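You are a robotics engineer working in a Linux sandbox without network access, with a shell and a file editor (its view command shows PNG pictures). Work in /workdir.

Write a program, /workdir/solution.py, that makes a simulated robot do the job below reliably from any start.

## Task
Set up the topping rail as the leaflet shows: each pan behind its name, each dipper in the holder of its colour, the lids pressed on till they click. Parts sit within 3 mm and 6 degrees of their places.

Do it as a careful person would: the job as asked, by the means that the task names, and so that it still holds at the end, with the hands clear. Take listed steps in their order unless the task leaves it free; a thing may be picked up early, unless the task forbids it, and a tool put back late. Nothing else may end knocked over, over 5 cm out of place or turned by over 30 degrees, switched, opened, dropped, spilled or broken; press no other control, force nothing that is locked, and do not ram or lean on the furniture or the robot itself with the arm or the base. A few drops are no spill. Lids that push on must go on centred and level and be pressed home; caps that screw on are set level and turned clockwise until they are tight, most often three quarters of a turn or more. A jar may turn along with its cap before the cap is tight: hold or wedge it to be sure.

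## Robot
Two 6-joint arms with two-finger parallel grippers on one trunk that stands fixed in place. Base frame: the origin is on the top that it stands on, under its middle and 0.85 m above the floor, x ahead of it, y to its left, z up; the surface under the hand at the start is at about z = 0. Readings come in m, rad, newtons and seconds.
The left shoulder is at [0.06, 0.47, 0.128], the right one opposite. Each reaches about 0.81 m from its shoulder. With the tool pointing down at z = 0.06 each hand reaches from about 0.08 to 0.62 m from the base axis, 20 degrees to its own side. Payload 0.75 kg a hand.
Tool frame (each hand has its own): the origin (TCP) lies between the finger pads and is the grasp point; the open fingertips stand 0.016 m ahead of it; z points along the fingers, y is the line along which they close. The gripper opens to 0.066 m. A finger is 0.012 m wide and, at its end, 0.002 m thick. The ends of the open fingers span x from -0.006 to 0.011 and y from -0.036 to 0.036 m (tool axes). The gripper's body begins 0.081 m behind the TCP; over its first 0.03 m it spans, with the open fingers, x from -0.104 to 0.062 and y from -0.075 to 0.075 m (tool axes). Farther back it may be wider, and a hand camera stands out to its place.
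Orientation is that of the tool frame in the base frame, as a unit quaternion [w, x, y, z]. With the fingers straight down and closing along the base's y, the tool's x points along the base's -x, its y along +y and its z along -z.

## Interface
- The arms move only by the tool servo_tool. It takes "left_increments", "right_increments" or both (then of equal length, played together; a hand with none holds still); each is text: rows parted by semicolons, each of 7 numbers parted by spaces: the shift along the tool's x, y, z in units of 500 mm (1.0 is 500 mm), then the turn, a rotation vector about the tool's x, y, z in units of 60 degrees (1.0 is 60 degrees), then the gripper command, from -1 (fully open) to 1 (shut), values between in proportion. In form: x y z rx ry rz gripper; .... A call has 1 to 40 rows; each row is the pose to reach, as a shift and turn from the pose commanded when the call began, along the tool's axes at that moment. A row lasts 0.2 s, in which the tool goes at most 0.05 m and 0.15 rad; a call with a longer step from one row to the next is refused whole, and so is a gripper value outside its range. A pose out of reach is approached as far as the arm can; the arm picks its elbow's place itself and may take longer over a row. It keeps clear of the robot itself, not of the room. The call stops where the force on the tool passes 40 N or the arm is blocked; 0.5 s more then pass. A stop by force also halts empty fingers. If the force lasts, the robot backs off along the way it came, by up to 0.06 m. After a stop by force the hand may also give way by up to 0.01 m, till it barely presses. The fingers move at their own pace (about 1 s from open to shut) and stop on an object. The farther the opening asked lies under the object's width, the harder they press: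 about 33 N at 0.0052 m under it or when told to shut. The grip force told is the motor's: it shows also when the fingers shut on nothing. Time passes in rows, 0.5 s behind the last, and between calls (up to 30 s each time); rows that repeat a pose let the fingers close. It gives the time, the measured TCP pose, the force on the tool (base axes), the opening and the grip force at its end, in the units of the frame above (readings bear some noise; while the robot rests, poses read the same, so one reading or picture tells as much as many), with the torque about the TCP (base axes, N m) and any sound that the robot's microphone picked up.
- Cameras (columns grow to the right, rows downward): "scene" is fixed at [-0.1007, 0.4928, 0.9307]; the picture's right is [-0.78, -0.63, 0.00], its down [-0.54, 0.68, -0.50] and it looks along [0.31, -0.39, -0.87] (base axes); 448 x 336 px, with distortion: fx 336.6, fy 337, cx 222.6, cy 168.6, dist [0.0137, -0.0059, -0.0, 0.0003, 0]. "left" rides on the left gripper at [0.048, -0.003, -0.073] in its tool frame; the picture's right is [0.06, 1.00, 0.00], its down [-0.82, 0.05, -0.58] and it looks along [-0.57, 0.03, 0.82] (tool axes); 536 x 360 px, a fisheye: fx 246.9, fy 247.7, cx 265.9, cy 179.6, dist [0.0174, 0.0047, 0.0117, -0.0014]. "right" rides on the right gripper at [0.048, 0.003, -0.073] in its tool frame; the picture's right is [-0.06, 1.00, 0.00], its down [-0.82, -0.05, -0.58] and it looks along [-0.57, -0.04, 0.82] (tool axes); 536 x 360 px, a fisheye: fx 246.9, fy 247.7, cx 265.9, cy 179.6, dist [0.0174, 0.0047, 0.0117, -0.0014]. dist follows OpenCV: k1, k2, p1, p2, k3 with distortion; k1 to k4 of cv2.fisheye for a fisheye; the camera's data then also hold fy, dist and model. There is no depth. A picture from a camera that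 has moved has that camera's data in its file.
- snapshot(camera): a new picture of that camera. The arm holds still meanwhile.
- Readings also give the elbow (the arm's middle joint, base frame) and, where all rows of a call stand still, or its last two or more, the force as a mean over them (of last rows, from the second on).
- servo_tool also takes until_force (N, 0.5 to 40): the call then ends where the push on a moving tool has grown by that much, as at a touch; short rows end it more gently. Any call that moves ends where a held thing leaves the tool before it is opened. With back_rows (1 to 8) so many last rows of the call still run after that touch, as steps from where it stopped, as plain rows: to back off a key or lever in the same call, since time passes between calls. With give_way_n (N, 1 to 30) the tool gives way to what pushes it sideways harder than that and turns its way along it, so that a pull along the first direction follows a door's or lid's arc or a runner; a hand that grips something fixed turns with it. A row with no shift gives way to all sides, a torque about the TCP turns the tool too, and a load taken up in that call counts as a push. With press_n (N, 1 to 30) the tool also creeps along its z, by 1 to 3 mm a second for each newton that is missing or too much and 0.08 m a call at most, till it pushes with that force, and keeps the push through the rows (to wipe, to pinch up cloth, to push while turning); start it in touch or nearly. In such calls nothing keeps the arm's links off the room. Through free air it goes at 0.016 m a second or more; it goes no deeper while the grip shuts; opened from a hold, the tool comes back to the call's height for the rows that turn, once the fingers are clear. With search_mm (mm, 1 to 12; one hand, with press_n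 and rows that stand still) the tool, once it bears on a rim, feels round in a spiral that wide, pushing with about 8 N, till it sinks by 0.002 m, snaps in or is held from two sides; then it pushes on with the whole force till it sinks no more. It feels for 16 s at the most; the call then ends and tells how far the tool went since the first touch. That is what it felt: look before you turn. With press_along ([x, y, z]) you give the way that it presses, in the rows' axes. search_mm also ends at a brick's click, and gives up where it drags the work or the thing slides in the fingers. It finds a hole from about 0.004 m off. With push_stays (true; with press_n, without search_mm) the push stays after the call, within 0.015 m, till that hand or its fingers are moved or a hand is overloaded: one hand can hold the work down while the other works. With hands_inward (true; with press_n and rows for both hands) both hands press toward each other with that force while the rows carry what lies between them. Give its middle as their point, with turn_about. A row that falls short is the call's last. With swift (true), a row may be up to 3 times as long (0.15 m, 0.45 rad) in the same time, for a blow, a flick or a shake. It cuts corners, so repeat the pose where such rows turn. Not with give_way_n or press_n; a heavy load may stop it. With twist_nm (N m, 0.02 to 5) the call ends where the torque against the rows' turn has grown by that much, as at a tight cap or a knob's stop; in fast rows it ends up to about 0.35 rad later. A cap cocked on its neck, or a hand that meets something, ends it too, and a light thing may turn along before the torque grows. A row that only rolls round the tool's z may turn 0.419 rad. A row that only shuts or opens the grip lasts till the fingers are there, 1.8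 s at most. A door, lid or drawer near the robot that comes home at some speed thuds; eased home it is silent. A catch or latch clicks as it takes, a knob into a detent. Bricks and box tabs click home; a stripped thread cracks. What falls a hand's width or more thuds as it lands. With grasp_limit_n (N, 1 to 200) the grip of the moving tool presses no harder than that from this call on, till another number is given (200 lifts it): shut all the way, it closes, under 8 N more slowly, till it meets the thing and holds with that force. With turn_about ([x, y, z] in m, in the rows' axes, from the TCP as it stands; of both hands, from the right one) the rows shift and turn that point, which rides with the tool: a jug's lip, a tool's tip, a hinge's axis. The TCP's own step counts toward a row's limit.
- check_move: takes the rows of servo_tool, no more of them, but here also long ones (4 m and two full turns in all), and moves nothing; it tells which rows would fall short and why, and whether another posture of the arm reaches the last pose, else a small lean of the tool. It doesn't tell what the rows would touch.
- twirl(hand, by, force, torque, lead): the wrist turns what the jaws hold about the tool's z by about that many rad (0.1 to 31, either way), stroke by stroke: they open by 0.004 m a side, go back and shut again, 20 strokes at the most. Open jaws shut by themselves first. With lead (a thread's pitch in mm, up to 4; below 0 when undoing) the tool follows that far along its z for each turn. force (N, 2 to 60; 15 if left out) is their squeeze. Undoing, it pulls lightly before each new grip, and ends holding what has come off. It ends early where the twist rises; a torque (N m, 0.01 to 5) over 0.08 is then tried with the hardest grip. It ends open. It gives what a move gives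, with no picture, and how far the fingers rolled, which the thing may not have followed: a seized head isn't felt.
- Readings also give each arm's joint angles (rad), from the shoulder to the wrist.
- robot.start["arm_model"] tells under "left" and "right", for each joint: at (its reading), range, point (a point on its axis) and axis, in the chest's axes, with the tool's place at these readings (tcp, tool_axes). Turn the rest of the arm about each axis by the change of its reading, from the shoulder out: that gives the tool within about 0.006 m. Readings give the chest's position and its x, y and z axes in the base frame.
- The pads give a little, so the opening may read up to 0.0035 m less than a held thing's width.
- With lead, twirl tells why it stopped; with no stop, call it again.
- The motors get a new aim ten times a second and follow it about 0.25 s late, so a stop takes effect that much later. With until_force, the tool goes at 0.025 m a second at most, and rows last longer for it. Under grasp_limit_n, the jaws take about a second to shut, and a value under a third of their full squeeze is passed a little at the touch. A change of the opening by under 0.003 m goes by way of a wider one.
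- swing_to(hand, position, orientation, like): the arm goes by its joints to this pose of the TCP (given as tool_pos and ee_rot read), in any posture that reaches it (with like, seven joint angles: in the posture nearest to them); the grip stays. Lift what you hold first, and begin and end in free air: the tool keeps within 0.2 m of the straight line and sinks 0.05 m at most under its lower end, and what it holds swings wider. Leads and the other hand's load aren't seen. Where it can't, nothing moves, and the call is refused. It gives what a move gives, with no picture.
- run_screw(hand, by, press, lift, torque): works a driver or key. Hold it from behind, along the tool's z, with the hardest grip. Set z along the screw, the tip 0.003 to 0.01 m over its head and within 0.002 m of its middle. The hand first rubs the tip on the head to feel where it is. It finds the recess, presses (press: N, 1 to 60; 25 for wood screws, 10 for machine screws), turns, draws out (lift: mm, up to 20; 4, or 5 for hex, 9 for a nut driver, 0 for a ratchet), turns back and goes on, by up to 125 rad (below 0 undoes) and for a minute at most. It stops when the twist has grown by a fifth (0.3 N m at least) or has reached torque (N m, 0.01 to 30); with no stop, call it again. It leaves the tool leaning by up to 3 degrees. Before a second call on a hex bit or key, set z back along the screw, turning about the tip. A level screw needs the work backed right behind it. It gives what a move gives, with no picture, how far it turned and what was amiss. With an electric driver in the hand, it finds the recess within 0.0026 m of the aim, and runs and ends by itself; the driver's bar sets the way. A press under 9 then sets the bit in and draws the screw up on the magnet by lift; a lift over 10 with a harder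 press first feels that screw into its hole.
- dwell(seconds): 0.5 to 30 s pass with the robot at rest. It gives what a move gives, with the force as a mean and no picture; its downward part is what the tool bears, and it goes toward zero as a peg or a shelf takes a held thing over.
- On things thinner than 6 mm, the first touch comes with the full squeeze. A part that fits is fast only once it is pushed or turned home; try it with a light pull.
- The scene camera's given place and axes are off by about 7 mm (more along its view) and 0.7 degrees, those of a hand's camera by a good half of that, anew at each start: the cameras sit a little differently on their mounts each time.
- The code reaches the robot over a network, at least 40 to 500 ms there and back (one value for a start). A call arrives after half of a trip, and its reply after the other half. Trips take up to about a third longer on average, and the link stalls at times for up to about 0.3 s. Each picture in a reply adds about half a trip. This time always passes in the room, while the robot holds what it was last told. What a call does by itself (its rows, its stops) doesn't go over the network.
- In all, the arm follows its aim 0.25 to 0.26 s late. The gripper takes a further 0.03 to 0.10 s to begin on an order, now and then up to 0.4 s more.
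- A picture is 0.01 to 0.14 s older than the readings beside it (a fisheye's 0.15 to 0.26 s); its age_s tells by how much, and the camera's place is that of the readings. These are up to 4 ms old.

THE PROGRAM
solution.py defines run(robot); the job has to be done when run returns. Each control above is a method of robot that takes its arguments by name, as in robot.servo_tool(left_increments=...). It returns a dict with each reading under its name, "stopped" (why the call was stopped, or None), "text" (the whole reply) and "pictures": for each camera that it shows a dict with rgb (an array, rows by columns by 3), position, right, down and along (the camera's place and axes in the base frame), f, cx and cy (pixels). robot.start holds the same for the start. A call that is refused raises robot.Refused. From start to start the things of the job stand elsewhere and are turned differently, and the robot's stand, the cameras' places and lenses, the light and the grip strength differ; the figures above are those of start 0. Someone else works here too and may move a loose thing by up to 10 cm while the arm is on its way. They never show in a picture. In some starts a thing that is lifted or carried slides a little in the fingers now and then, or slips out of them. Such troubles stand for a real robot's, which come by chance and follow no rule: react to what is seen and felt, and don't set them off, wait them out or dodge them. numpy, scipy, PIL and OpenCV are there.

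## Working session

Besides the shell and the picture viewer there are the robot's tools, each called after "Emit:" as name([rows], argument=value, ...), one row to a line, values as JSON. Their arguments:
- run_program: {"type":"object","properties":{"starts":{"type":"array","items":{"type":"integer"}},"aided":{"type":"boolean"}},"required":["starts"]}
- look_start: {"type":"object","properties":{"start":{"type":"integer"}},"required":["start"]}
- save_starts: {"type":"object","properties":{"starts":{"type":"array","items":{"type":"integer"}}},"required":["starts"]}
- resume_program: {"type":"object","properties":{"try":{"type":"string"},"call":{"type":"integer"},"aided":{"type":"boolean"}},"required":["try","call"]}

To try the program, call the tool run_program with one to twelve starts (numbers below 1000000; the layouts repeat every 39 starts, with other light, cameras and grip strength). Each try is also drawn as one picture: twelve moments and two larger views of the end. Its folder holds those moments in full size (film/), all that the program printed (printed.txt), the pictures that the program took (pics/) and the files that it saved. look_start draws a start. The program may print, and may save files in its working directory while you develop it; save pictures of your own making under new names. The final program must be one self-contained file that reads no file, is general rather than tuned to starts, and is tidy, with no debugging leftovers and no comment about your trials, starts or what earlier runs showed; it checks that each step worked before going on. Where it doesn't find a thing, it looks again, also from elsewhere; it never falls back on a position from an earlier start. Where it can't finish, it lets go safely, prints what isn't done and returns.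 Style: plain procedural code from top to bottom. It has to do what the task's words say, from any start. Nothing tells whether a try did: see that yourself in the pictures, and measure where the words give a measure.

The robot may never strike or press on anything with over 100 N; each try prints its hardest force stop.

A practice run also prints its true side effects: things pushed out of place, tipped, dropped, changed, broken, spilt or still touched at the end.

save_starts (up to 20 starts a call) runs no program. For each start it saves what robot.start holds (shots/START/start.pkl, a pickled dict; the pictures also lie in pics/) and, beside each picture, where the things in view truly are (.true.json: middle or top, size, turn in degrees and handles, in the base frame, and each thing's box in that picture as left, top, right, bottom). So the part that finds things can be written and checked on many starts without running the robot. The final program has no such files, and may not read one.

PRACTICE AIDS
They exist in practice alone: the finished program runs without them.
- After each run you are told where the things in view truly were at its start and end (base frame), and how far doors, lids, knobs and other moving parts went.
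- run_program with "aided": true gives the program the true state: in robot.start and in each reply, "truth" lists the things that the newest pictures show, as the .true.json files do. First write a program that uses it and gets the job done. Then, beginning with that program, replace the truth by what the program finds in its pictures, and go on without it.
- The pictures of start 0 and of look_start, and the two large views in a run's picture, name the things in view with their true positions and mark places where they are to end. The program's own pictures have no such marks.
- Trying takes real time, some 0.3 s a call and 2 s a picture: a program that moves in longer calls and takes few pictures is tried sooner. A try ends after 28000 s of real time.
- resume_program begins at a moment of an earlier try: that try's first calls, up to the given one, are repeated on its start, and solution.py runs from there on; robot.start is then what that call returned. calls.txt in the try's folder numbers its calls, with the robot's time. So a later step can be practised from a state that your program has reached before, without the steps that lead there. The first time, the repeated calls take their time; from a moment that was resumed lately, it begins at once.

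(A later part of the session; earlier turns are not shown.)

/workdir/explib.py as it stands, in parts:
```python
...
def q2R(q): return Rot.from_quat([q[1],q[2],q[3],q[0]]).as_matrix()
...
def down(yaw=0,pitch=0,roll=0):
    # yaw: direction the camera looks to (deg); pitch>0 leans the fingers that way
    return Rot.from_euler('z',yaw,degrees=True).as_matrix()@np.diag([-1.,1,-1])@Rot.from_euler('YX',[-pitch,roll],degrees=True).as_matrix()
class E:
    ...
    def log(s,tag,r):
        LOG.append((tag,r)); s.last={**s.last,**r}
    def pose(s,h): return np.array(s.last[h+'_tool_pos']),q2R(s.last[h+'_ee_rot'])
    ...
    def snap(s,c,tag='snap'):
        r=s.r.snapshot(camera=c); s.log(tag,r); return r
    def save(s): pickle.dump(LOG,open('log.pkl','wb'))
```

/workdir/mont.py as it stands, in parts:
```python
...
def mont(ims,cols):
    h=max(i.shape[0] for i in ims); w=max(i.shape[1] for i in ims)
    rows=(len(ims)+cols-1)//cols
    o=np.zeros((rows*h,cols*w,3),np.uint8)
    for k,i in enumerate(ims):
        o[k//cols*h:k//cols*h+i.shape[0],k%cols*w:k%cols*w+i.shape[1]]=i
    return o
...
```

View /workdir/v/a.png

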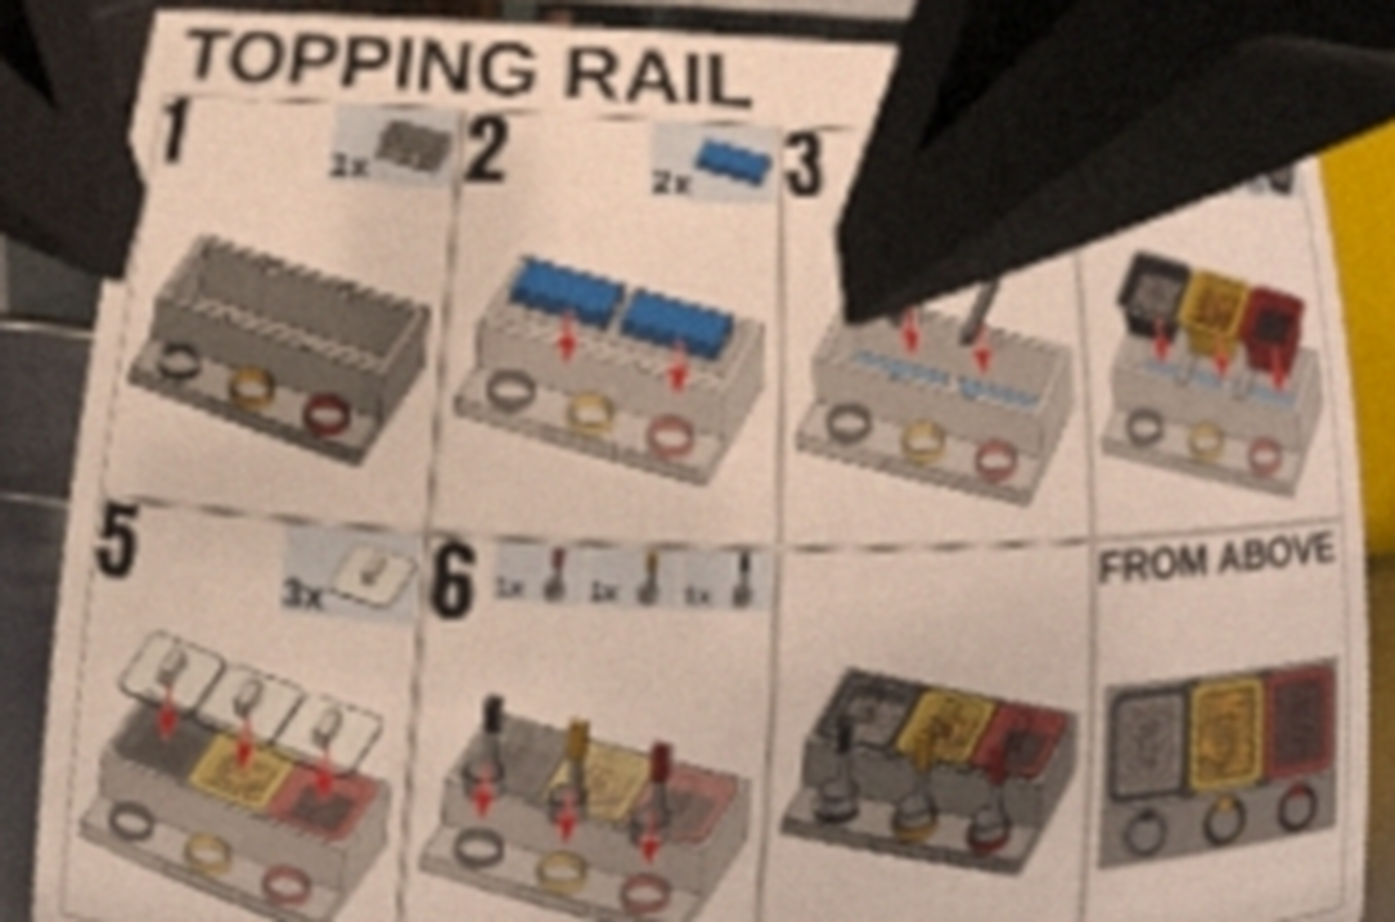

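View /workdir/runs/004_start0/film.png

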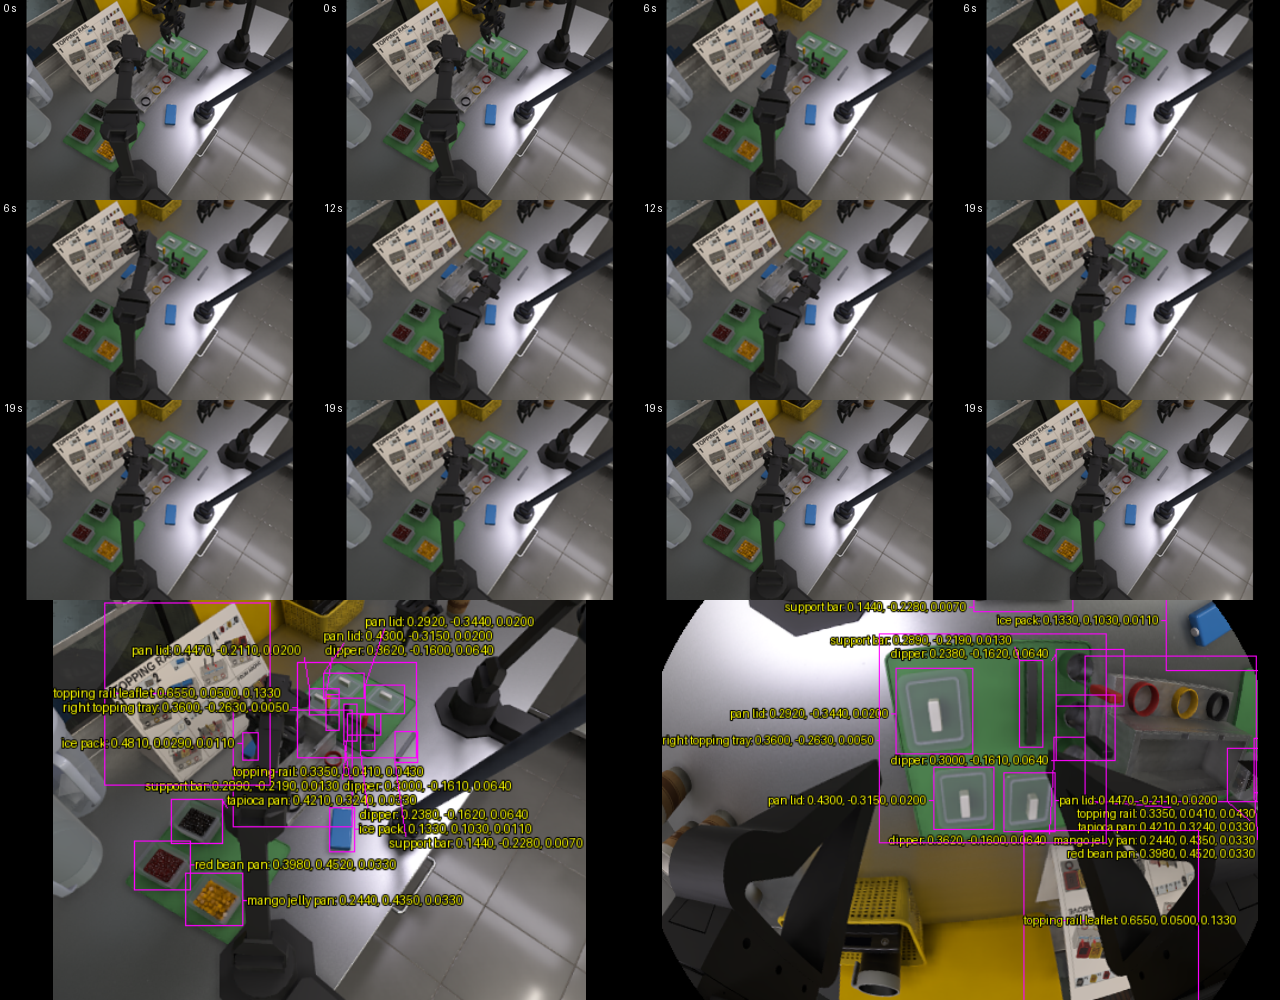

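```bash
cd /workdir; python3 - <<'E'
import pickle
L=pickle.load(open('runs/004_start0/log.pkl','rb'))
for t,r in L[1:5]: print(t,list(r.keys()))
print(L[3][1]['truth'] if isinstance(L[3][1]['truth'],dict) else L[3][1]['truth'][:2])
print(L[3][1]['taken'],{k:v for k,v in L[3][1]['pictures']['left'].items() if k!='rgb'})
E
head -8 runs/004_start0/calls.txt | cut -c1-300
```

```text
go ['stopped', 'text', 'time', 'left_tool_pos', 'left_ee_rot', 'left_force', 'left_moment', 'left_grip_width', 'left_finger_force', 'left_joint angles', 'left_elbow', 'right_tool_pos', 'right_ee_rot', 'right_force', 'right_moment', 'right_grip_width', 'right_finger_force', 'right_joint angles', 'right_elbow', "right joints allow a turn about the tool's z of", 'chest position', 'chest axes', 'truth', 'pictures']
go ['stopped', 'text', 'time', 'left_tool_pos', 'left_ee_rot', 'left_force', 'left_moment', 'left_grip_width', 'left_finger_force', 'left_joint angles', 'left_elbow', 'right_tool_pos', 'right_ee_rot', 'right_force', 'right_moment', 'right_grip_width', 'right_finger_force', 'right_joint angles', 'right_elbow', "left joints allow a turn about the tool's z of", 'chest position', 'chest axes', 'truth', 'pictures']
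snap ['stopped', 'text', 'taken', 'truth', 'pictures']
go ['stopped', 'text', 'time', 'left_tool_pos', 'left_ee_rot', 'left_force', 'left_moment', 'left_grip_width', 'left_finger_force', 'left_joint angles', 'left_elbow', 'right_tool_pos', 'right_ee_rot', 'right_force', 'right_moment', 'right_grip_width', 'right_finger_force', 'right_joint angles', 'right_elbow', "left joints allow a turn about the tool's z of", 'chest position', 'chest axes', 'truth', 'pictures']
[{'name': 'topping rail', 'centre': [0.335, 0.041, 0.043], 'size': [0.281, 0.176, 0.085], 'yaw': -90.0, 'tilt': 0, 'foot_top_z': [0.0, 0.085]}, {'name': 'tapioca pan', 'centre': [0.421, 0.324, 0.033], 'size': [0.088, 0.108, 0.053], 'yaw': -78.0, 'tilt': 0, 'foot_top_z': [0.006, 0.059]}]
 {'position': array([0.2485, 0.0954, 0.2867]), 'right': array([-0.0522,  0.9984, -0.023 ]), 'down': array([0.424 , 0.043 , 0.9047]), 'along': array([ 0.9041,  0.0376, -0.4255]), 'f': 246.9, 'cx': 265.9, 'cy': 179.6, 'fy': 247.7, 'dist': array([ 0.0174,  0.0047,  0.0117, -0.0014]), 'model': 'fisheye', 'age_s': 0.208}
1 1.8 s servo_tool
2 3.2 s servo_tool
3 3.4 s snapshot
4 4.7 s servo_tool
5 4.8 s snapshot
6 6.3 s servo_tool
7 6.4 s snapshot
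8 7.7 s servo_tool
```

```bash
cd /workdir; python3 - <<'E'
import pickle,numpy as np
from scipy.spatial.transform import Rotation as Rot
np.set_printoptions(precision=4,suppress=True,linewidth=200)
def zero(m):
    ax=np.array(m['axis'],float);pt=np.array(m['point'],float);tcp=np.array(m['tcp']);R=np.array(m['tool_axes']).T
    for j in range(6,-1,-1):
        if j==2: continue
        a=ax[j]/np.linalg.norm(ax[j]);Q=Rot.from_rotvec(-a*m['at'][j]).as_matrix();p=pt[j].copy()
        pt[j:]=(pt[j:]-p)@Q.T+p;ax[j:]=ax[j:]@Q.T;tcp=Q@(tcp-p)+p;R=Q@R
    return ax,pt,tcp,R
for s in (0,3):
  d=pickle.load(open(f'shots/{s}/start.pkl','rb'))
  for h in ('left','right'):
    ax,pt,tcp,R=zero(d['arm_model'][h]); print(h);print(np.c_[ax,pt]);print(tcp,R.ravel())
E
```

```text
left
[[ 0.      0.     -1.      0.06    0.47   -0.048 ]
 [-0.0001  1.0001 -0.      0.06    0.47   -0.    ]
 [ 0.      0.      0.      0.06    0.47   -0.    ]
 [-0.0001  1.0001 -0.      0.1195  0.47    0.3   ]
 [-0.      0.0001 -1.      0.1195  0.47    0.5   ]
 [-0.0001  1.      0.0001  0.1195  0.47    0.6   ]
 [-0.0001  0.0001 -1.      0.1195  0.4699  0.7047]]
[0.1194 0.4699 0.7998] [ 1.      0.0007 -0.0007 -0.0007  1.     -0.0001  0.0008  0.0002  1.    ]
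right
[[ 0.      0.      1.      0.06   -0.47   -0.048 ]
 [-0.      1.     -0.      0.06   -0.47   -0.    ]
 [ 0.      0.      0.      0.06   -0.47   -0.    ]
 [-0.      1.      0.      0.1196 -0.47    0.3   ]
 [-0.0002 -0.0001  1.0001  0.1195 -0.47    0.4999]
 [ 0.0001  1.0001  0.      0.1195 -0.47    0.5999]
 [-0.0001  0.      1.      0.1194 -0.47    0.7046]]
[ 0.1193 -0.47    0.7996] [ 1.     -0.0006 -0.0009  0.0007  1.     -0.      0.001  -0.      1.    ]
left
[[ 0.      0.     -1.      0.06    0.47   -0.048 ]
 [ 0.0001  1.     -0.      0.06    0.47    0.    ]
 [ 0.      0.      0.      0.06    0.47    0.    ]
 [ 0.0001  1.     -0.      0.1196  0.47    0.3   ]
 [ 0.0001 -0.     -1.0001  0.1195  0.47    0.5   ]
 [ 0.      1.      0.      0.1196  0.47    0.6   ]
 [ 0.      0.0001 -1.      0.1196  0.47    0.7048]]
[0.1195 0.47   0.7998] [ 1.      0.0009 -0.0008 -0.0009  1.     -0.0001  0.0008  0.0001  1.    ]
right
[[ 0.      0.      1.      0.06   -0.47   -0.048 ]
 [ 0.0001  1.      0.      0.06   -0.47    0.    ]
 [ 0.      0.      0.      0.06   -0.47    0.    ]
 [ 0.0001  1.     -0.      0.1195 -0.47    0.3   ]
 [ 0.      0.      1.      0.1195 -0.47    0.5   ]
 [ 0.0001  1.     -0.      0.1195 -0.4699  0.6   ]
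 [-0.0001 -0.0001  1.      0.1195 -0.47    0.7047]]
[ 0.1194 -0.47    0.7997] [ 1.     -0.0008 -0.0009  0.0008  1.     -0.0001  0.0009  0.      1.    ]
```

```bash
cd /workdir; cat > kin.py <<'E'
import numpy as np
from scipy.spatial.transform import Rotation as Rot
SIGN={'left':-1.,'right':1.}
SH={'left':np.array([0.06,0.47,0.128]),'right':np.array([0.06,-0.47,0.128])}
QLO=np.array([-3.054,-1.815,0.035,-3.054,-1.8326,-3.054]);QHI=np.array([3.054,1.2217,3.1067,3.054,2.199,3.054])
def rz(a): c,s=np.cos(a),np.sin(a); return np.array([[c,-s,0],[s,c,0],[0,0,1.]])
def ry(a): c,s=np.cos(a),np.sin(a); return np.array([[c,0,s],[0,1.,0],[-s,0,c]])
def rx(a): c,s=np.cos(a),np.sin(a); return np.array([[1.,0,0],[0,c,-s],[0,s,c]])
def fk(h,q,full=False):
    s=SIGN[h];R0=rz(s*q[0]);R1=R0@ry(q[1]);e=SH[h]+R1@[0.05955,0,0.3]
    R2=R1@ry(q[2]);w=e+R2@[0,0,0.3];R3=R2@rz(s*q[3]);R4=R3@ry(q[4]);R5=R4@rz(s*q[5]);p=w+R5@[0,0,0.1998]
    if full: return p,R5,[R0,R1,R2,R3,R4,R5],[SH[h],SH[h],e,w,w,w]
    return p,R5
def ik(h,p,R):
    s=SIGN[h];w=np.array(p)-R[:,2]*0.1998-SH[h];a=np.arctan2(w[1],w[0]);r=np.hypot(w[0],w[1]);d=np.linalg.norm(w)
    L1=np.hypot(0.05955,0.3);off=np.arctan2(0.05955,0.3)
    c=(d*d-L1*L1-0.09)/(2*L1*0.3)
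    if abs(c)>1: return None
    b=np.arccos(c);q1=np.arctan2(r,w[2])-np.arctan2(0.3*np.sin(b),L1+0.3*c)-off;q2=b+off
    M=(rz(a)@ry(q1+q2)).T@R
    q4=np.arccos(np.clip(M[2,2],-1,1));q3=np.arctan2(M[1,2],M[0,2]);q5=np.arctan2(M[2,1],-M[2,0])
    q=np.array([s*a,q1,q2,s*q3,q4,s*q5])
    return q if np.all(q>QLO) and np.all(q<QHI) else None
def joints(r,h): return np.delete(np.array(r[h+'_joint angles']),2)
E
cat >> explib.py <<'E'
def goj(e,h,p,R,grip=None,tag='go',hold=0,**kw):
    p0,R0=e.cmd[h]; q0=ik(h,p0,R0); q1=ik(h,p,R); assert q1 is not None,(p,R)
    if grip is not None: e.grip[h]=grip
    n=1
    while True:
        P=[fk(h,q0+(q1-q0)*k/n) for k in range(n+1)]
        P=[(p0+(np.array(p)-p0)*k/n,P[k][1]) for k in range(n+1)]
        if all(np.linalg.norm(P[k+1][0]-P[k][0])<0.045 and Rot.from_matrix(P[k][1].T@P[k+1][1]).magnitude()<0.14 for k in range(n)): break
        n+=1
    P=P[1:]+[P[-1]]*hold
    while P:
        p0,R0=e.cmd[h]; C=P[:20];P=P[20:]
        rows=[np.r_[R0.T@(a-p0)/0.5,Rot.from_matrix(R0.T@B).as_rotvec()/np.radians(60),e.grip[h]] for a,B in C]
        r=e.r.servo_tool(**{h+'_increments':';'.join(' '.join('%.5f'%v for v in row) for row in rows)},**kw)
        e.cmd[h]=C[-1]; e.log(tag,r)
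    pm,Rm=e.pose(h)
    print(tag,h,'n',n,'t',r['time'],'err',np.round((pm-p)*1000,1),np.round(np.degrees(Rot.from_matrix(Rm@R.T).as_rotvec()),1),'F',r[h+'_force'],'w',r[h+'_grip_width'],r['stopped'])
    return r
E
cat > exp2.py <<'E'
def calib_poses(h,rail,n,rng):
    out=[]
    while len(out)<n:
        yaw=rng.uniform(-180,180);R=down(yaw,rng.uniform(-30,15),rng.uniform(-20,20))
        look=R@np.array([-np.sin(np.radians(20)),0,np.cos(np.radians(20))])
        c=rail+np.r_[rng.uniform(-.05,.05,2),0]-look*rng.uniform(.2,.36)
        p=c-R@[0.048,0,-0.073];q=ik(h,p,R)
        if q is None or p[2]<0.17 or p[0]>0.43 or p[0]<0.18 or q[2]<0.6 or abs(q[5])>2.9 or q[4]<0.5 or q[4]>2.1 or abs(p[1])>0.22: continue
        out.append((q[5],p,R))
    out.sort(key=lambda o:o[0]); return out
def run(robot):
    e=E(robot); rng=np.random.default_rng(1)
    rail=np.array([t for t in robot.start['truth'] if t['name']=='topping rail'][0]['centre'])
    try:
        for h,o in (('left','right'),('right','left')):
            goj(e,o,[0.33,-0.45*SIGN[o],0.30],down(0))
            for _,p,R in calib_poses(h,rail,22,rng):
                goj(e,h,p,R,hold=2); e.snap(h,'cal')
            goj(e,h,[0.3,-0.15*SIGN[h],0.25],down(0))
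    finally:
        e.save()
E
cat kin.py explib.py exp2.py > solution.py; python3 - <<'E'
import pickle
from kin import *
from explib import q2R
L=pickle.load(open('runs/004_start0/log.pkl','rb'))
for t,r in L[:6]:
    if t=='snap': continue
    for h in ('left','right'):
        q=joints(r,h);p,R=fk(h,q);print(np.round((p-r[h+'_tool_pos'])*1e3,1),np.round(np.degrees(Rot.from_matrix(R.T@q2R(r[h+'_ee_rot'])).as_rotvec()),2),np.abs(ik(h,p,R)-q).max())
E
```

```text
[0.4 0.1 0. ] [-0.    0.01  0.06] 2.220446049250313e-16
[-0.4  0.5  0.1] [-0.02 -0.08  0.07] 2.220446049250313e-16
[0.4 0.1 0. ] [-0.    0.01  0.06] 2.220446049250313e-16
[-0.2 -0.  -0.2] [-0.01 -0.13  0.19] 4.440892098500626e-16
[ 0.4  0.1 -0.7] [ 0.07 -0.13  0.01] 4.440892098500626e-16
[-0.   0.2 -0.4] [-0.08 -0.11  0.19] 4.440892098500626e-16
[ 0.2  0.1 -0.2] [ 0.01 -0.11 -0.04] 2.220446049250313e-16
[ 0.4  0.6 -0.4] [-0.08  0.    0.08] 4.440892098500626e-16
```

Emit:
run_program(starts=[0,7,13], aided=true)

```text
start 0: the program ran to its end; ended at 117 s after 94 calls; force stops 0; side effects: none; picture: runs/005_start0/film.png
truly, at the start (base frame, m): topping rail middle [0.335, 0.041, 0.043], turned -90.0 degrees; tapioca pan middle [0.421, 0.324, 0.033], turned -78.0 degrees; dipper middle [0.3, -0.161, 0.064], turned -89.0 degrees; mango jelly pan middle [0.244, 0.435, 0.033], turned -82.0 degrees; dipper middle [0.362, -0.16, 0.064], turned -89.0 degrees; red bean pan middle [0.398, 0.452, 0.033], turned -79.0 degrees; dipper middle [0.238, -0.162, 0.064], turned -89.0 degrees; ice pack middle [0.133, 0.103, 0.011], turned -58.0 degrees; support bar middle [0.289, -0.219, 0.013], turned -89.0 degrees; ice pack middle [0.481, 0.029, 0.011], turned -82.0 degrees; support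 bar middle [0.144, -0.228, 0.007], turned -176.0 degrees; pan lid middle [0.447, -0.211, 0.02], turned -89.0 degrees; pan lid middle [0.43, -0.315, 0.02], turned 90.0 degrees; pan lid middle [0.292, -0.344, 0.02], turned -89.0 degrees; right topping tray middle [0.36, -0.263, 0.005], turned -89.0 degrees; left topping tray middle [0.33, 0.379, 0.005], turned -80.0 degrees
truly, at the end (base frame, m): topping rail middle [0.335, 0.041, 0.043], turned -90.0 degrees; tapioca pan middle [0.421, 0.324, 0.033], turned -78.0 degrees; dipper middle [0.3, -0.161, 0.064], turned -89.0 degrees; mango jelly pan middle [0.244, 0.435, 0.033], turned -82.0 degrees; dipper middle [0.362, -0.16, 0.064], turned -89.0 degrees; red bean pan middle [0.398, 0.452, 0.033], turned -79.0 degrees; dipper middle [0.238, -0.162, 0.064], turned -89.0 degrees; ice pack middle [0.133, 0.103, 0.011], turned -58.0 degrees; support bar middle [0.289, -0.219, 0.013], turned -89.0 degrees; ice pack middle [0.481, 0.029, 0.011], turned -82.0 degrees; support bar middle [0.144, -0.228, 0.007], turned -176.0 degrees; pan lid middle [0.447, -0.211, 0.02], turned -89.0 degrees; pan lid middle [0.43, -0.315, 0.02], turned 90.0 degrees; pan lid middle [0.292, -0.344, 0.02], turned -89.0 degrees; right topping tray middle [0.36, -0.263, 0.005], turned -89.0 degrees; left topping tray middle [0.33, 0.379, 0.005], turned -80.0 degrees
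truly, parts that move: middle bench drawer slides from 0 (shut) to 340 (open) mm: 0 at the start, 0 to 0 on the way, 0 at the end; coffee scale tare key slides from 0 (shut) to 2 (open) mm: -0 at the start, -0 to -0 on the way, -0 at the end
0, 11.7, -5.3] w 0.066 None
go left n 6 t 53.3 err [ 0.2 -1.3 -4.4] [ 0.6  0.3 -0.3] F [12.0, -8.1, 2.6] w 0.066 None
go left n 4 t 55.4 err [ -1.   -2.9 -10.2] [1.3 0.8 0. ] F [3.2, -6.7, -1.0] w 0.066 None
go left n 13 t 58.8 err [ 1.9 -4.  -6.3] [0.5 0.5 0.3] F [6.5, -8.9, 1.1] w 0.066 None
go left n 7 t 60.8 err [ 1.8  5.3 -5. ] [-0.7  1.   0.5] F [0.2, 0.1, -6.7] w 0.066 None
go right n 28 t 68.2 err [ 1.3 -1.8  2.5] [-0.1 -0.3 -0.3] F [-6.6, -11.5, -4.9] w 0.066 None
go right n 4 t 70.3 err [-2.3  1.4 -6.5] [-0.8 -0.1  0.4] F [2.1, 15.0, 4.7] w 0.066 None
go right n 5 t 72.6 err [-3.4 -4.1  2. ] [-0.3 -0.1  0.1] F [-6.1, -10.0, -5.7] w 0.066 None
go right n 4 t 74.7 err [-2.6 -1.6  1.7] [-0.1 -0.5  0.3] F [-9.9, -11.8, -8.6] w 0.066 None
go right n 3 t 76.6 err [-0.1  1.7  2.8] [ 0.1 -0.3 -0. ] F [-3.0, -8.6, -1.9] w 0.066 None
go right n 2 t 78.2 err [-2.6  3.4 -5.1] [-0.7 -0.   0.5] F [-1.6, -6.7, -7.2] w 0.066 None
go right n 5 t 80.5 err [ 3.7  0.8 -5.5] [-1.   0.3 -0. ] F [8.9, 10.6, 3.6] w 0.066 None
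go right n 5 t 82.8 err [-4.2 -0.3  2.4] [-0.1 -0.1  0.3] F [-4.5, -17.1, -10.2] w 0.066 None
go right n 7 t 85.5 err [-0.8  2.2 -7.2] [-0.9  0.3  0.2] F [8.8, 13.4, 3.9] w 0.066 None
go right n 2 t 87.1 err [-0.5 -0.5  2.5] [ 0.3 -0.1  0.2] F [-6.4, -12.1, -5.0] w 0.066 None
go right n 3 t 89.0 err [-1.4  1.1  1.5] [-0.1  0.   0.2] F [-4.4, -14.6, -2.9] w 0.066 None
go right n 6 t 91.5 err [ 1.6  3.1 -8. ] [-1.   0.4  0.3] F [7.2, 11.2, 0.5] w 0.066 None
go right n 1 t 93.0 err [-0.   1.  -7.5] [-0.9  0.4  0.4] F [8.5, 13.0, 4.0] w 0.066 None
go right n 2 t 94.6 err [ 0.4 -1.7  4.8] [ 0.3 -0.2  0.1] F [-1.8, -2.9, 2.6] w 0.066 None
go right n 5 t 96.9 err [-0.4 -1.7  1.8] [-0.  -0.2  0.2] F [-4.3, -7.5, -1.5] w 0.066 None
go right n 4 t 99.0 err [-1.  -1.3  2.2] [ 0.2 -0.3  0.4] F [-4.3, -17.9, -10.8] w 0.066 None
go right n 9 t 102.0 err [-0.3  1.  -8.5] [-1.3  0.1  0.2] F [6.3, 14.0, 1.2] w 0.066 None
go right n 2 t 103.8 err [-0.   0.1 -0.4] [-0.2 -0.6  0.1] F [-7.6, -16.1, -9.9] w 0.066 None
go right n 7 t 106.4 err [2.1 1.4 5.1] [ 0.1 -0.5  0.2] F [1.1, 0.0, 4.3] w 0.066 None
go right n 4 t 108.5 err [  2.9   2.6 -10.6] [-1.1  0.5 -0.2] F [10.7, 20.3, 7.6] w 0.066 None
go right n 2 t 110.1 err [-0.1 -1.   0.1] [-0.7 -0.1  0.1] F [-6.8, -16.1, -7.7] w 0.066 None
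go right n 11 t 113.5 err [ 2.5 -2.1  6.3] [-0.1 -0.4  0. ] F [1.1, -0.5, 4.0] w 0.066 None
go right n 13 t 117.0 err [ 1.5  3.9 -3.9] [-0.2  0.5 -0.3] F [9.5, 11.5, 2.7] w 0.066 None

start 7: the program ran to its end; ended at 137 s after 94 calls; force stops 0; side effects: none; picture: runs/005_start7/film.png
truly, at the start (base frame, m): topping rail middle [0.3, -0.057, 0.043], turned -89.0 degrees; tapioca pan middle [0.447, 0.198, 0.033], turned -81.0 degrees; dipper middle [0.268, -0.257, 0.064], turned -89.0 degrees; mango jelly pan middle [0.276, 0.318, 0.033], turned -85.0 degrees; dipper middle [0.33, -0.256, 0.064], turned -89.0 degrees; red bean pan middle [0.431, 0.327, 0.033], turned -82.0 degrees; dipper middle [0.206, -0.258, 0.064], turned -89.0 degrees; ice pack middle [0.333, 0.189, 0.017], turned -83.0 degrees; support bar middle [0.474, -0.618, 0.007], turned 113.0 degrees; ice pack middle [0.255, 0.179, 0.017], turned -83.0 degrees; support bar middle [0.098, -0.125, 0.007], turned 123.0 degrees; pan lid middle [0.415, -0.307, 0.02], turned -89.0 degrees; pan lid middle [0.429, -0.439, 0.02], turned 101.0 degrees; pan lid middle [0.275, -0.422, 0.02], turned 137.0 degrees; right topping tray middle [0.328, -0.359, 0.005], turned -89.0 degrees; left topping tray middle [0.359, 0.258, 0.005], turned -83.0 degrees
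truly, at the end (base frame, m): topping rail middle [0.3, -0.057, 0.043], turned -89.0 degrees; tapioca pan middle [0.447, 0.198, 0.033], turned -81.0 degrees; dipper middle [0.268, -0.257, 0.064], turned -89.0 degrees; mango jelly pan middle [0.276, 0.318, 0.033], turned -85.0 degrees; dipper middle [0.33, -0.256, 0.064], turned -89.0 degrees; red bean pan middle [0.431, 0.327, 0.033], turned -82.0 degrees; dipper middle [0.206, -0.258, 0.064], turned -89.0 degrees; ice pack middle [0.333, 0.189, 0.017], turned -83.0 degrees; support bar middle [0.474, -0.618, 0.007], turned 113.0 degrees; ice pack middle [0.255, 0.179, 0.017], turned -83.0 degrees; support bar middle [0.098, -0.125, 0.007], turned 123.0 degrees; pan lid middle [0.415, -0.307, 0.02], turned -89.0 degrees; pan lid middle [0.429, -0.439, 0.02], turned 101.0 degrees; pan lid middle [0.275, -0.422, 0.02], turned 137.0 degrees; water pitcher lid middle [0.616, 0.488, 0.288], turned -111.0 degrees; water pitcher middle [0.599, 0.494, 0.15], turned -111.0 degrees
truly, parts that move: middle bench drawer slides from 0 (shut) to 340 (open) mm: 0 at the start, 0 to 0 on the way, 0 at the end; coffee scale tare key slides from 0 (shut) to 2 (open) mm: -0 at the start, -0 to -0 on the way, -0 at the end
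.1, 16.6, -6.1] w 0.066 None
go left n 7 t 61.4 err [ 2.6  1.5 -8.9] [ 0.8  0.4 -0. ] F [14.2, -13.7, 3.2] w 0.066 None
go left n 5 t 64.1 err [-2.3  2.1  1.3] [0.1 0.1 0.1] F [-4.2, 9.8, -2.9] w 0.066 None
go left n 13 t 68.2 err [-0.1 -1.5 -3.9] [0.1 0.3 0.2] F [8.6, -11.5, 5.5] w 0.066 None
go left n 7 t 70.5 err [ 0.2  1.1 -6.9] [-0.8  0.9  0.2] F [1.1, 0.5, -4.6] w 0.066 None
go right n 23 t 77.2 err [ 0.7 -2.2 -0. ] [-0.4 -0.1 -0.3] F [-12.9, -10.1, -5.7] w 0.066 None
go right n 3 t 79.7 err [-2.1  0.3  0.9] [-0.2  0.  -0. ] F [-12.3, -15.9, -13.1] w 0.066 None
go right n 3 t 82.2 err [ 1.6  0.6 -4.6] [-0.9  0.2 -0.1] F [8.7, 10.7, 3.5] w 0.066 None
go right n 5 t 84.9 err [-0.4  0.5 -6.9] [-1.1  0.2  0.1] F [0.3, -0.5, -5.7] w 0.066 None
go right n 5 t 87.7 err [-1.8 -0.4 -0.7] [-0.2 -0.2  0.1] F [-1.8, -10.0, -6.8] w 0.066 None
go right n 7 t 90.8 err [-0.1 -1.7  0.3] [-0.2 -0.2  0.3] F [-13.3, -16.2, -6.2] w 0.066 None
go right n 4 t 93.3 err [ 1.7  0.5 -3.7] [-0.5  0.   0.2] F [7.0, 10.3, 4.8] w 0.066 None
go right n 4 t 95.8 err [-0.6 -1.9 -1.5] [-0.2 -0.4  0.4] F [-6.4, -6.9, -5.1] w 0.066 None
go right n 4 t 98.3 err [ 0.   1.1 -0.2] [-0.3 -0.1  0.2] F [-5.7, -21.9, -7.8] w 0.066 None
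go right n 4 t 100.8 err [ 2.8  1.5 -9.1] [-1.1  0.2 -0.2] F [11.8, 21.1, 5.7] w 0.066 None
go right n 5 t 103.5 err [0.5 0.8 1.4] [-0.1 -0.4  0.2] F [4.7, 4.1, 4.7] w 0.066 None
go right n 4 t 106.1 err [ 2.7  0.8 -6.9] [-0.8  0.4  0.2] F [10.9, 14.6, 3.0] w 0.066 None
go right n 3 t 108.3 err [ 0.7  0.8 -9. ] [-1.3 -0.1  0.1] F [3.1, 6.1, 0.0] w 0.066 None
go right n 7 t 111.4 err [1.2 0.6 4.1] [ 0.2 -0.8  0.5] F [1.9, 2.5, 4.8] w 0.066 None
go right n 5 t 114.5 err [-0.  -0.4  0.1] [-0.3 -0.2  0.2] F [-7.9, -15.3, -6.5] w 0.066 None
go right n 3 t 117.0 err [ 3.2  2.1 -4.5] [-0.4 -0.4 -0.1] F [6.0, 11.6, 4.4] w 0.066 None
go right n 2 t 119.2 err [-0.6 -1.6 -3.6] [-0.8 -0.2  0.2] F [-0.2, -1.5, -1.6] w 0.066 None
go right n 6 t 122.1 err [-0.4  0.   0.4] [-0.3 -0.1  0. ] F [-4.5, -4.9, -1.5] w 0.066 None
go right n 5 t 124.8 err [-0.8  2.9 -8.1] [-1.2  0.   0.2] F [5.1, 18.3, 4.8] w 0.066 None
go right n 6 t 127.7 err [-0.  -0.7  0.3] [-0.3 -0.6 -0.1] F [-13.0, -16.6, -10.1] w 0.066 None
go right n 3 t 130.0 err [-0.3  3.  -9.9] [-1.4  0.1  0.1] F [8.5, 19.7, 4.8] w 0.066 None
go right n 5 t 132.9 err [ 0.2 -1.2  0.4] [-0.5 -0.5  0.4] F [-9.3, -15.6, -8.0] w 0.066 None
go right n 12 t 136.6 err [ 0.7  4.6 -4.3] [-0.6  0.1 -0.2] F [8.9, 12.3, 5.1] w 0.066 None

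start 13: the program ran to its end; ended at 105 s after 94 calls; force stops 0; side effects: none; picture: runs/005_start13/film.png
truly, at the start (base frame, m): topping rail middle [0.334, -0.054, 0.043], turned -91.0 degrees; tapioca pan middle [0.418, 0.199, 0.033], turned -96.0 degrees; dipper middle [0.299, -0.282, 0.064], turned -89.0 degrees; mango jelly pan middle [0.282, 0.358, 0.033], turned -100.0 degrees; dipper middle [0.361, -0.281, 0.064], turned -89.0 degrees; red bean pan middle [0.435, 0.327, 0.033], turned -97.0 degrees; dipper middle [0.237, -0.283, 0.064], turned -89.0 degrees; ice pack middle [0.125, 0.038, 0.011], turned -119.0 degrees; support bar middle [0.288, -0.34, 0.013], turned -89.0 degrees; ice pack middle [0.154, 0.259, 0.015], turned -105.0 degrees; support bar middle [0.13, -0.291, 0.007], turned 3.0 degrees; pan lid middle [0.446, -0.333, 0.02], turned -89.0 degrees; pan lid middle [0.448, -0.455, 0.02], turned -89.0 degrees; pan lid middle [0.301, -0.476, 0.02], turned 77.0 degrees; right topping tray middle [0.359, -0.384, 0.005], turned -89.0 degrees; left topping tray middle [0.348, 0.278, 0.005], turned -98.0 degrees
truly, at the end (base frame, m): topping rail middle [0.334, -0.054, 0.043], turned -91.0 degrees; tapioca pan middle [0.418, 0.199, 0.033], turned -96.0 degrees; dipper middle [0.299, -0.282, 0.064], turned -89.0 degrees; mango jelly pan middle [0.282, 0.358, 0.033], turned -100.0 degrees; dipper middle [0.361, -0.281, 0.064], turned -89.0 degrees; red bean pan middle [0.435, 0.327, 0.033], turned -97.0 degrees; dipper middle [0.237, -0.283, 0.064], turned -89.0 degrees; ice pack middle [0.125, 0.038, 0.011], turned -119.0 degrees; support bar middle [0.288, -0.34, 0.013], turned -89.0 degrees; ice pack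 middle [0.154, 0.259, 0.015], turned -105.0 degrees; support bar middle [0.13, -0.291, 0.007], turned 3.0 degrees; pan lid middle [0.446, -0.333, 0.02], turned -89.0 degrees; pan lid middle [0.448, -0.455, 0.02], turned -89.0 degrees; pan lid middle [0.301, -0.476, 0.02], turned 77.0 degrees; water pitcher middle [0.599, 0.494, 0.15], turned -111.0 degrees; left topping tray middle [0.348, 0.278, 0.005], turned -98.0 degrees
truly, parts that move: middle bench drawer slides from 0 (shut) to 340 (open) mm: 0 at the start, 0 to 0 on the way, 0 at the end
[-10.4, 21.0, -9.9] w 0.066 None
go left n 3 t 46.3 err [  3.3  -2.8 -11.6] [1.5 0.4 0.1] F [12.6, -24.3, 9.4] w 0.066 None
go left n 3 t 48.0 err [ 0.8 -3.3 -8.5] [ 1.1  0.3 -0.1] F [6.9, -18.6, 3.8] w 0.066 None
go left n 12 t 51.1 err [ 2.1 -3.6 -4.9] [0.  0.1 0.3] F [7.8, -11.3, 2.1] w 0.066 None
go left n 7 t 53.0 err [ 0.6  1.9 -6.4] [-0.7  0.8  0.1] F [1.6, 0.5, -6.2] w 0.066 None
go right n 25 t 59.6 err [ 1.  -2.7 -0. ] [-0.6 -0.3 -0.2] F [-6.8, -15.4, -8.8] w 0.066 None
go right n 3 t 61.2 err [ 0.3  2.4 -5.1] [-1.   0.5  0.4] F [5.7, 12.7, 4.1] w 0.066 None
go right n 5 t 63.3 err [ 0.5 -2.2 -0. ] [-0.6 -0.4  0.2] F [-11.8, -9.4, -7.8] w 0.066 None
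go right n 2 t 64.8 err [-1.5 -0.2  0.6] [ 0.  -0.   0.4] F [-13.6, -11.1, -9.4] w 0.066 None
go right n 6 t 67.0 err [-0.   2.7 -8.3] [-1.1 -0.1 -0.1] F [4.7, 15.4, 3.5] w 0.066 None
go right n 9 t 69.9 err [ 1.1  1.5 -3.8] [-0.7  0.1  0.3] F [9.1, 7.1, 5.1] w 0.066 None
go right n 4 t 71.8 err [-0.4  0.2  0. ] [-0.2 -0.4  0.1] F [-13.6, -15.6, -8.9] w 0.066 None
go right n 3 t 73.4 err [ 0.9  1.2 -5.6] [-0.7  0.1  0. ] F [7.3, 11.6, 3.0] w 0.066 None
go right n 3 t 75.2 err [1.3 0.2 1.7] [-0.4 -0.4  0. ] F [-15.8, -13.5, -11.4] w 0.066 None
go right n 3 t 76.8 err [ 2.6  1.2 -4.8] [-0.7  0.3 -0. ] F [10.1, 10.4, 5.2] w 0.066 None
go right n 2 t 78.3 err [-0.3  1.2 -4. ] [-0.5  0.1  0.5] F [7.7, 8.7, 4.2] w 0.066 None
go right n 4 t 80.2 err [-1.4 -1.1 -1.9] [-0.3 -0.1 -0.1] F [-5.2, -13.1, -4.8] w 0.066 None
go right n 10 t 83.2 err [ 1.4  2.3 -4.3] [-1.  -0.3  0.3] F [5.4, 10.2, 2.4] w 0.066 None
go right n 3 t 84.9 err [-1.   1.7  0.6] [-0.2 -0.1  0.2] F [-8.0, -12.4, -9.3] w 0.066 None
go right n 9 t 87.8 err [ 1.6  2.4 -5.2] [-0.7  0.4  0.1] F [11.4, 8.8, 4.0] w 0.066 None
go right n 4 t 89.6 err [-0.3 -0.6 -1.2] [-0.3 -0.1  0. ] F [-6.2, -7.9, -9.0] w 0.066 None
go right n 4 t 91.5 err [ 1.3  0.6 -2.7] [-0.5 -0.2 -0.1] F [-8.1, -18.0, -7.0] w 0.066 None
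go right n 3 t 93.2 err [ 2.4  2.2 -9.4] [-1.3  0.   0.2] F [7.1, 19.4, 3.2] w 0.066 None
go right n 4 t 95.0 err [ 0.  -0.1 -7.3] [-1.  -0.1  0.3] F [-4.9, -6.7, -8.5] w 0.066 None
go right n 3 t 96.7 err [ 1.8  1.7 -8.1] [-1.  -0.1 -0.1] F [8.6, 15.4, 6.9] w 0.066 None
go right n 2 t 98.1 err [-2.2  0.8 -1.2] [-0.3 -0.2  0.1] F [-5.1, -15.3, -10.7] w 0.066 None
go right n 9 t 101.0 err [ 0.9  1.  -4.5] [-0.9  0.1  0.5] F [9.3, 9.3, 4.2] w 0.066 None
go right n 17 t 105.1 err [-0.5 -1.3 -0.2] [-0.1 -0.2 -0.5] F [-7.0, -10.2, -6.6] w 0.066 None
```

```bash
cd /workdir
cat > vis.py <<'E'
import numpy as np, cv2
def proj(pic,Rc,c,P):
    """Rc columns right,down,along"""
    X=(P-c)@Rc
    if pic['model']=='fisheye':
        r=np.hypot(X[...,0],X[...,1])+1e-12;t=np.arctan2(r,X[...,2]);k=pic['dist'];t2=np.minimum(t,1.3)**2
        s=t*(1+t2*(k[0]+t2*(k[1]+t2*(k[2]+t2*k[3]))))/r
    else:
        z=np.maximum(X[...,2],1e-3);r2=np.minimum((X[...,0]**2+X[...,1]**2)/z**2,2);k=pic['dist'];s=(1+r2*(k[0]+r2*k[1]))/z
    return np.stack([pic['cx']+pic['f']*s*X[...,0],pic['cy']+pic['fy']*s*X[...,1]],-1)
def rays(pic,uv):
    uv=np.asarray(uv,float);x=(uv[...,0]-pic['cx'])/pic['f'];y=(uv[...,1]-pic['cy'])/pic['fy'];r=np.hypot(x,y)+1e-12;k=pic['dist'];t=r.copy()
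    if pic['model']=='fisheye':
        for _ in range(12): t2=np.minimum(t,1.3)**2;t=r/(1+t2*(k[0]+t2*(k[1]+t2*(k[2]+t2*k[3]))))
    else: t=np.arctan(r/(1+r*r*k[0]))
    return np.stack([np.sin(t)*x/r,np.sin(t)*y/r,np.cos(t)],-1)
def nominal(pic):
    R=np.stack([pic['right'],pic['down'],pic['along']],1);U,_,V=np.linalg.svd(R);return U@V,np.array(pic['position'])
E
cat > data.py <<'E'
import pickle,numpy as np
from kin import *
from explib import q2R
def views(run):
    L=pickle.load(open(f'runs/{run}/log.pkl','rb'));last=None;out=[];prev={}
    for tag,r in L:
        if 'time' in r:
            prev=last;last=r
        for c,p in r.get('pictures',{}).items():
            v=dict(tag=tag,cam=c,pic=p,truth=r.get('truth'),last=last,prev=prev)
            if c!='scene':
                v['p']=np.array(last[c+'_tool_pos']);v['R']=q2R(last[c+'_ee_rot']);v['q']=joints(last,c);v['w']=last[c+'_grip_width']
            out.append(v)
    return out
E
python3 - <<'E'
from data import *;from vis import *;from mont import mont
V=[v for v in views('005_start0') if v['tag']=='cal']
for v in V[:3]+V[-2:]:
    Rc,c=nominal(v['pic']);print(v['cam'],np.round(v['R'].T@(c-v['p']),4),np.round(v['R'].T@Rc,4).T.ravel())
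ims=[]
for v in V[::5]:
    im=v['pic']['rgb'][...,::-1].copy();Rc,c=nominal(v['pic'])
    t=np.linspace(0,1,40)[:,None]
    C=np.array([[-.1405,-.03,.085],[.1405,-.03,.085],[.1405,.088,.085],[-.1405,.088,.085]])
    for i in range(4):
        P=(C[i]*(1-t)+C[(i+1)%4]*t)@rz(-np.pi/2).T+[.335,.041,0]
        cv2.polylines(im,[np.int32(proj(v['pic'],Rc,c,P))],False,(0,255,0),1)
    ims.append(im)
cv2.imwrite('v/a.png',mont(ims,3))
E
```

```text
left [ 0.0479 -0.0015 -0.0729] [ 6.200e-02  9.981e-01 -1.000e-04 -8.173e-01  5.070e-02 -5.740e-01
 -5.728e-01  3.560e-02  8.189e-01]
left [ 0.0477 -0.0015 -0.073 ] [ 0.06    0.9982  0.     -0.8177  0.0491 -0.5736 -0.5725  0.0344  0.8192]
left [ 0.0466 -0.0018 -0.0728] [ 5.950e-02  9.982e-01  8.000e-04 -8.176e-01  4.920e-02 -5.737e-01
 -5.727e-01  3.350e-02  8.191e-01]
right [ 0.0475  0.0037 -0.073 ] [-5.870e-02  9.983e-01  8.000e-04 -8.168e-01 -4.750e-02 -5.749e-01
 -5.739e-01 -3.440e-02  8.182e-01]
right [ 0.0482  0.0035 -0.0728] [-5.860e-02  9.983e-01  6.000e-04 -8.172e-01 -4.760e-02 -5.744e-01
 -5.734e-01 -3.420e-02  8.186e-01]
```

View /workdir/v/a.png

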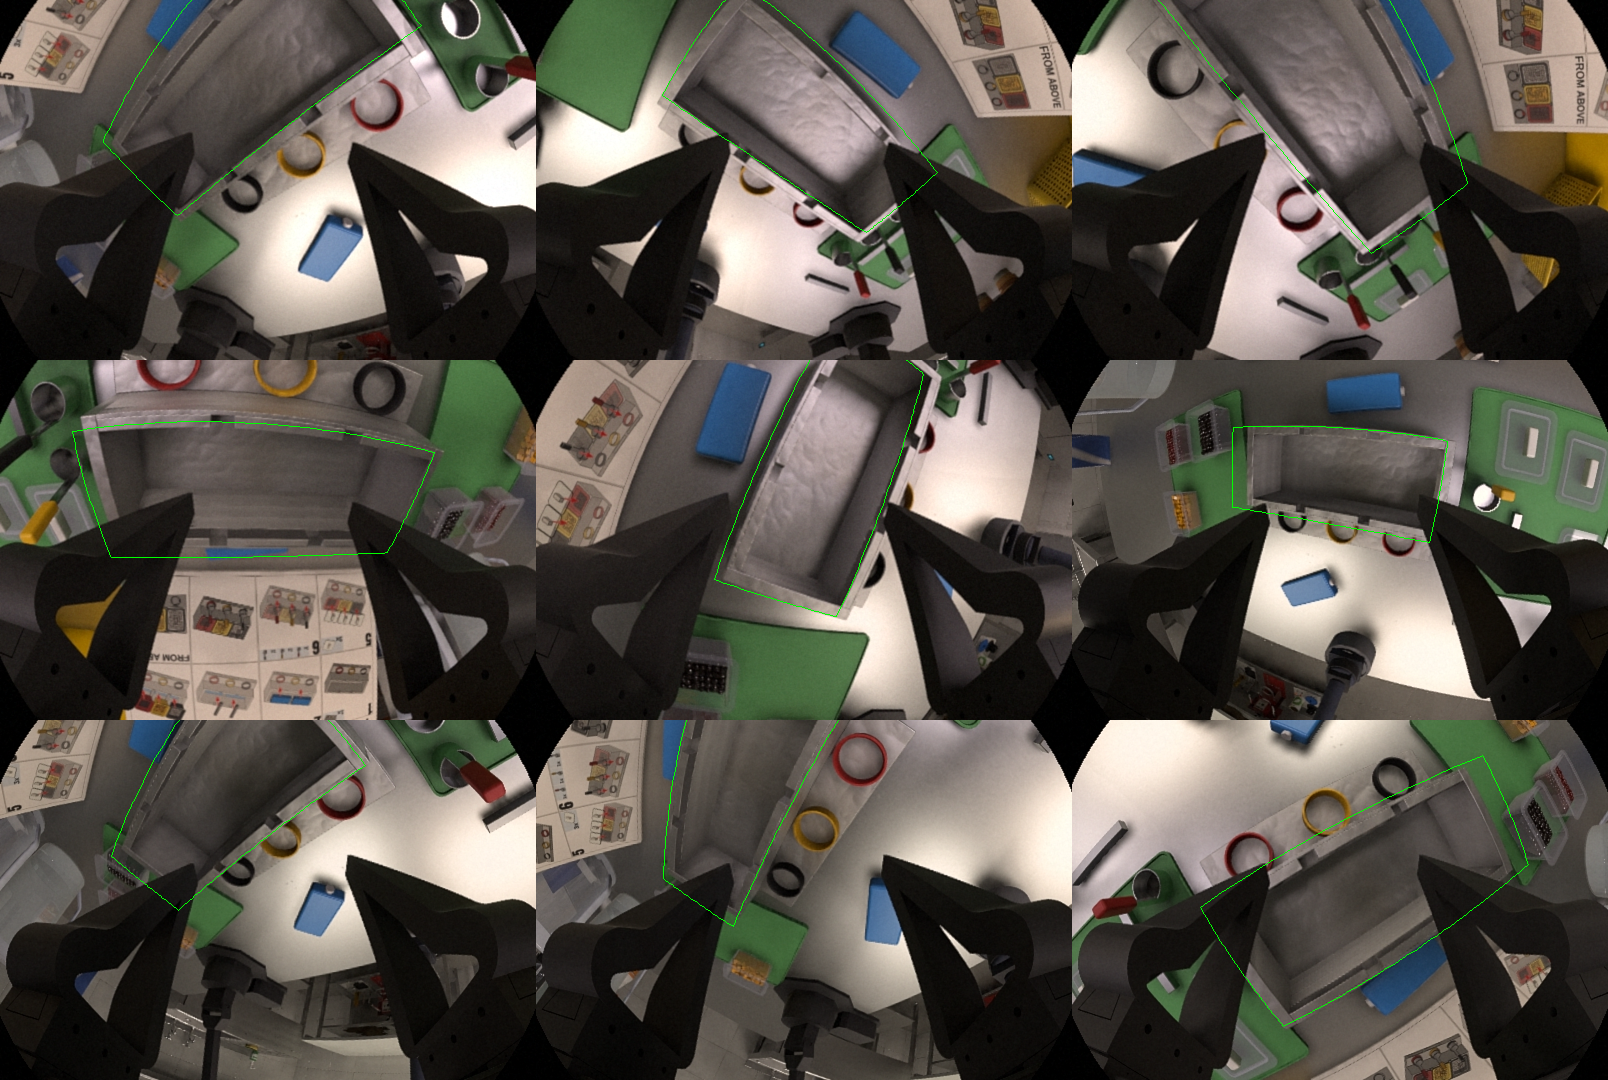

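```bash
cd /workdir; python3 - <<'E'
from data import *;from vis import *;from mont import mont
V=[v for v in views('005_start0') if v['tag']=='cal']
a=cv2.imread('runs/004_start0/pics/019_left.png')[20:120,230:440]
b=cv2.imread('runs/004_start0/pics/022_left.png')[230:340,150:360]
c=V[10]['pic']['rgb'][140:250,150:360,::-1]
d=cv2.imread('runs/004_start0/pics/003_left.png')[0:100,170:380]
def f(i):
    i=i.astype(np.float32);lo,hi=np.percentile(i,[2,99.5]);return cv2.resize(np.uint8(np.clip((i-lo)/(hi-lo),0,1)*255),None,fx=3.6,fy=3.6,interpolation=cv2.INTER_CUBIC)
cv2.imwrite('v/a.png',mont([f(i) for i in (a,b,c,d)],2))
for s in (0,1,2):
  d=pickle.load(open(f'shots/{s}/start.pkl','rb'))
  for h in ('left','right'):
    Rc,c=nominal(d['pictures'][h]);R=q2R(d[h+'_ee_rot']);print(h,np.round(R.T@(c-d[h+'_tool_pos']),4),np.round(R.T@Rc,4).T.ravel())
E
```

```text
left [ 0.0489 -0.004  -0.0727] [ 6.100e-02  9.981e-01 -2.000e-04 -8.157e-01  4.970e-02 -5.764e-01
 -5.753e-01  3.540e-02  8.172e-01]
right [ 0.0472  0.0036 -0.073 ] [-0.0604  0.9982  0.0015 -0.8162 -0.0486 -0.5757 -0.5746 -0.036   0.8177]
left [ 0.0488 -0.0023 -0.0729] [ 6.010e-02  9.982e-01 -9.000e-04 -8.174e-01  4.870e-02 -5.741e-01
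 -5.730e-01  3.520e-02  8.188e-01]
right [ 0.0472  0.0028 -0.0728] [-6.110e-02  9.981e-01 -4.000e-04 -8.177e-01 -5.030e-02 -5.734e-01
 -5.723e-01 -3.480e-02  8.193e-01]
left [ 0.0484 -0.004  -0.073 ] [ 6.150e-02  9.981e-01 -5.000e-04 -8.166e-01  5.000e-02 -5.751e-01
 -5.739e-01  3.580e-02  8.181e-01]
right [ 0.0475  0.0034 -0.0729] [-6.050e-02  9.982e-01  7.000e-04 -8.162e-01 -4.910e-02 -5.756e-01
 -5.745e-01 -3.540e-02  8.177e-01]
```

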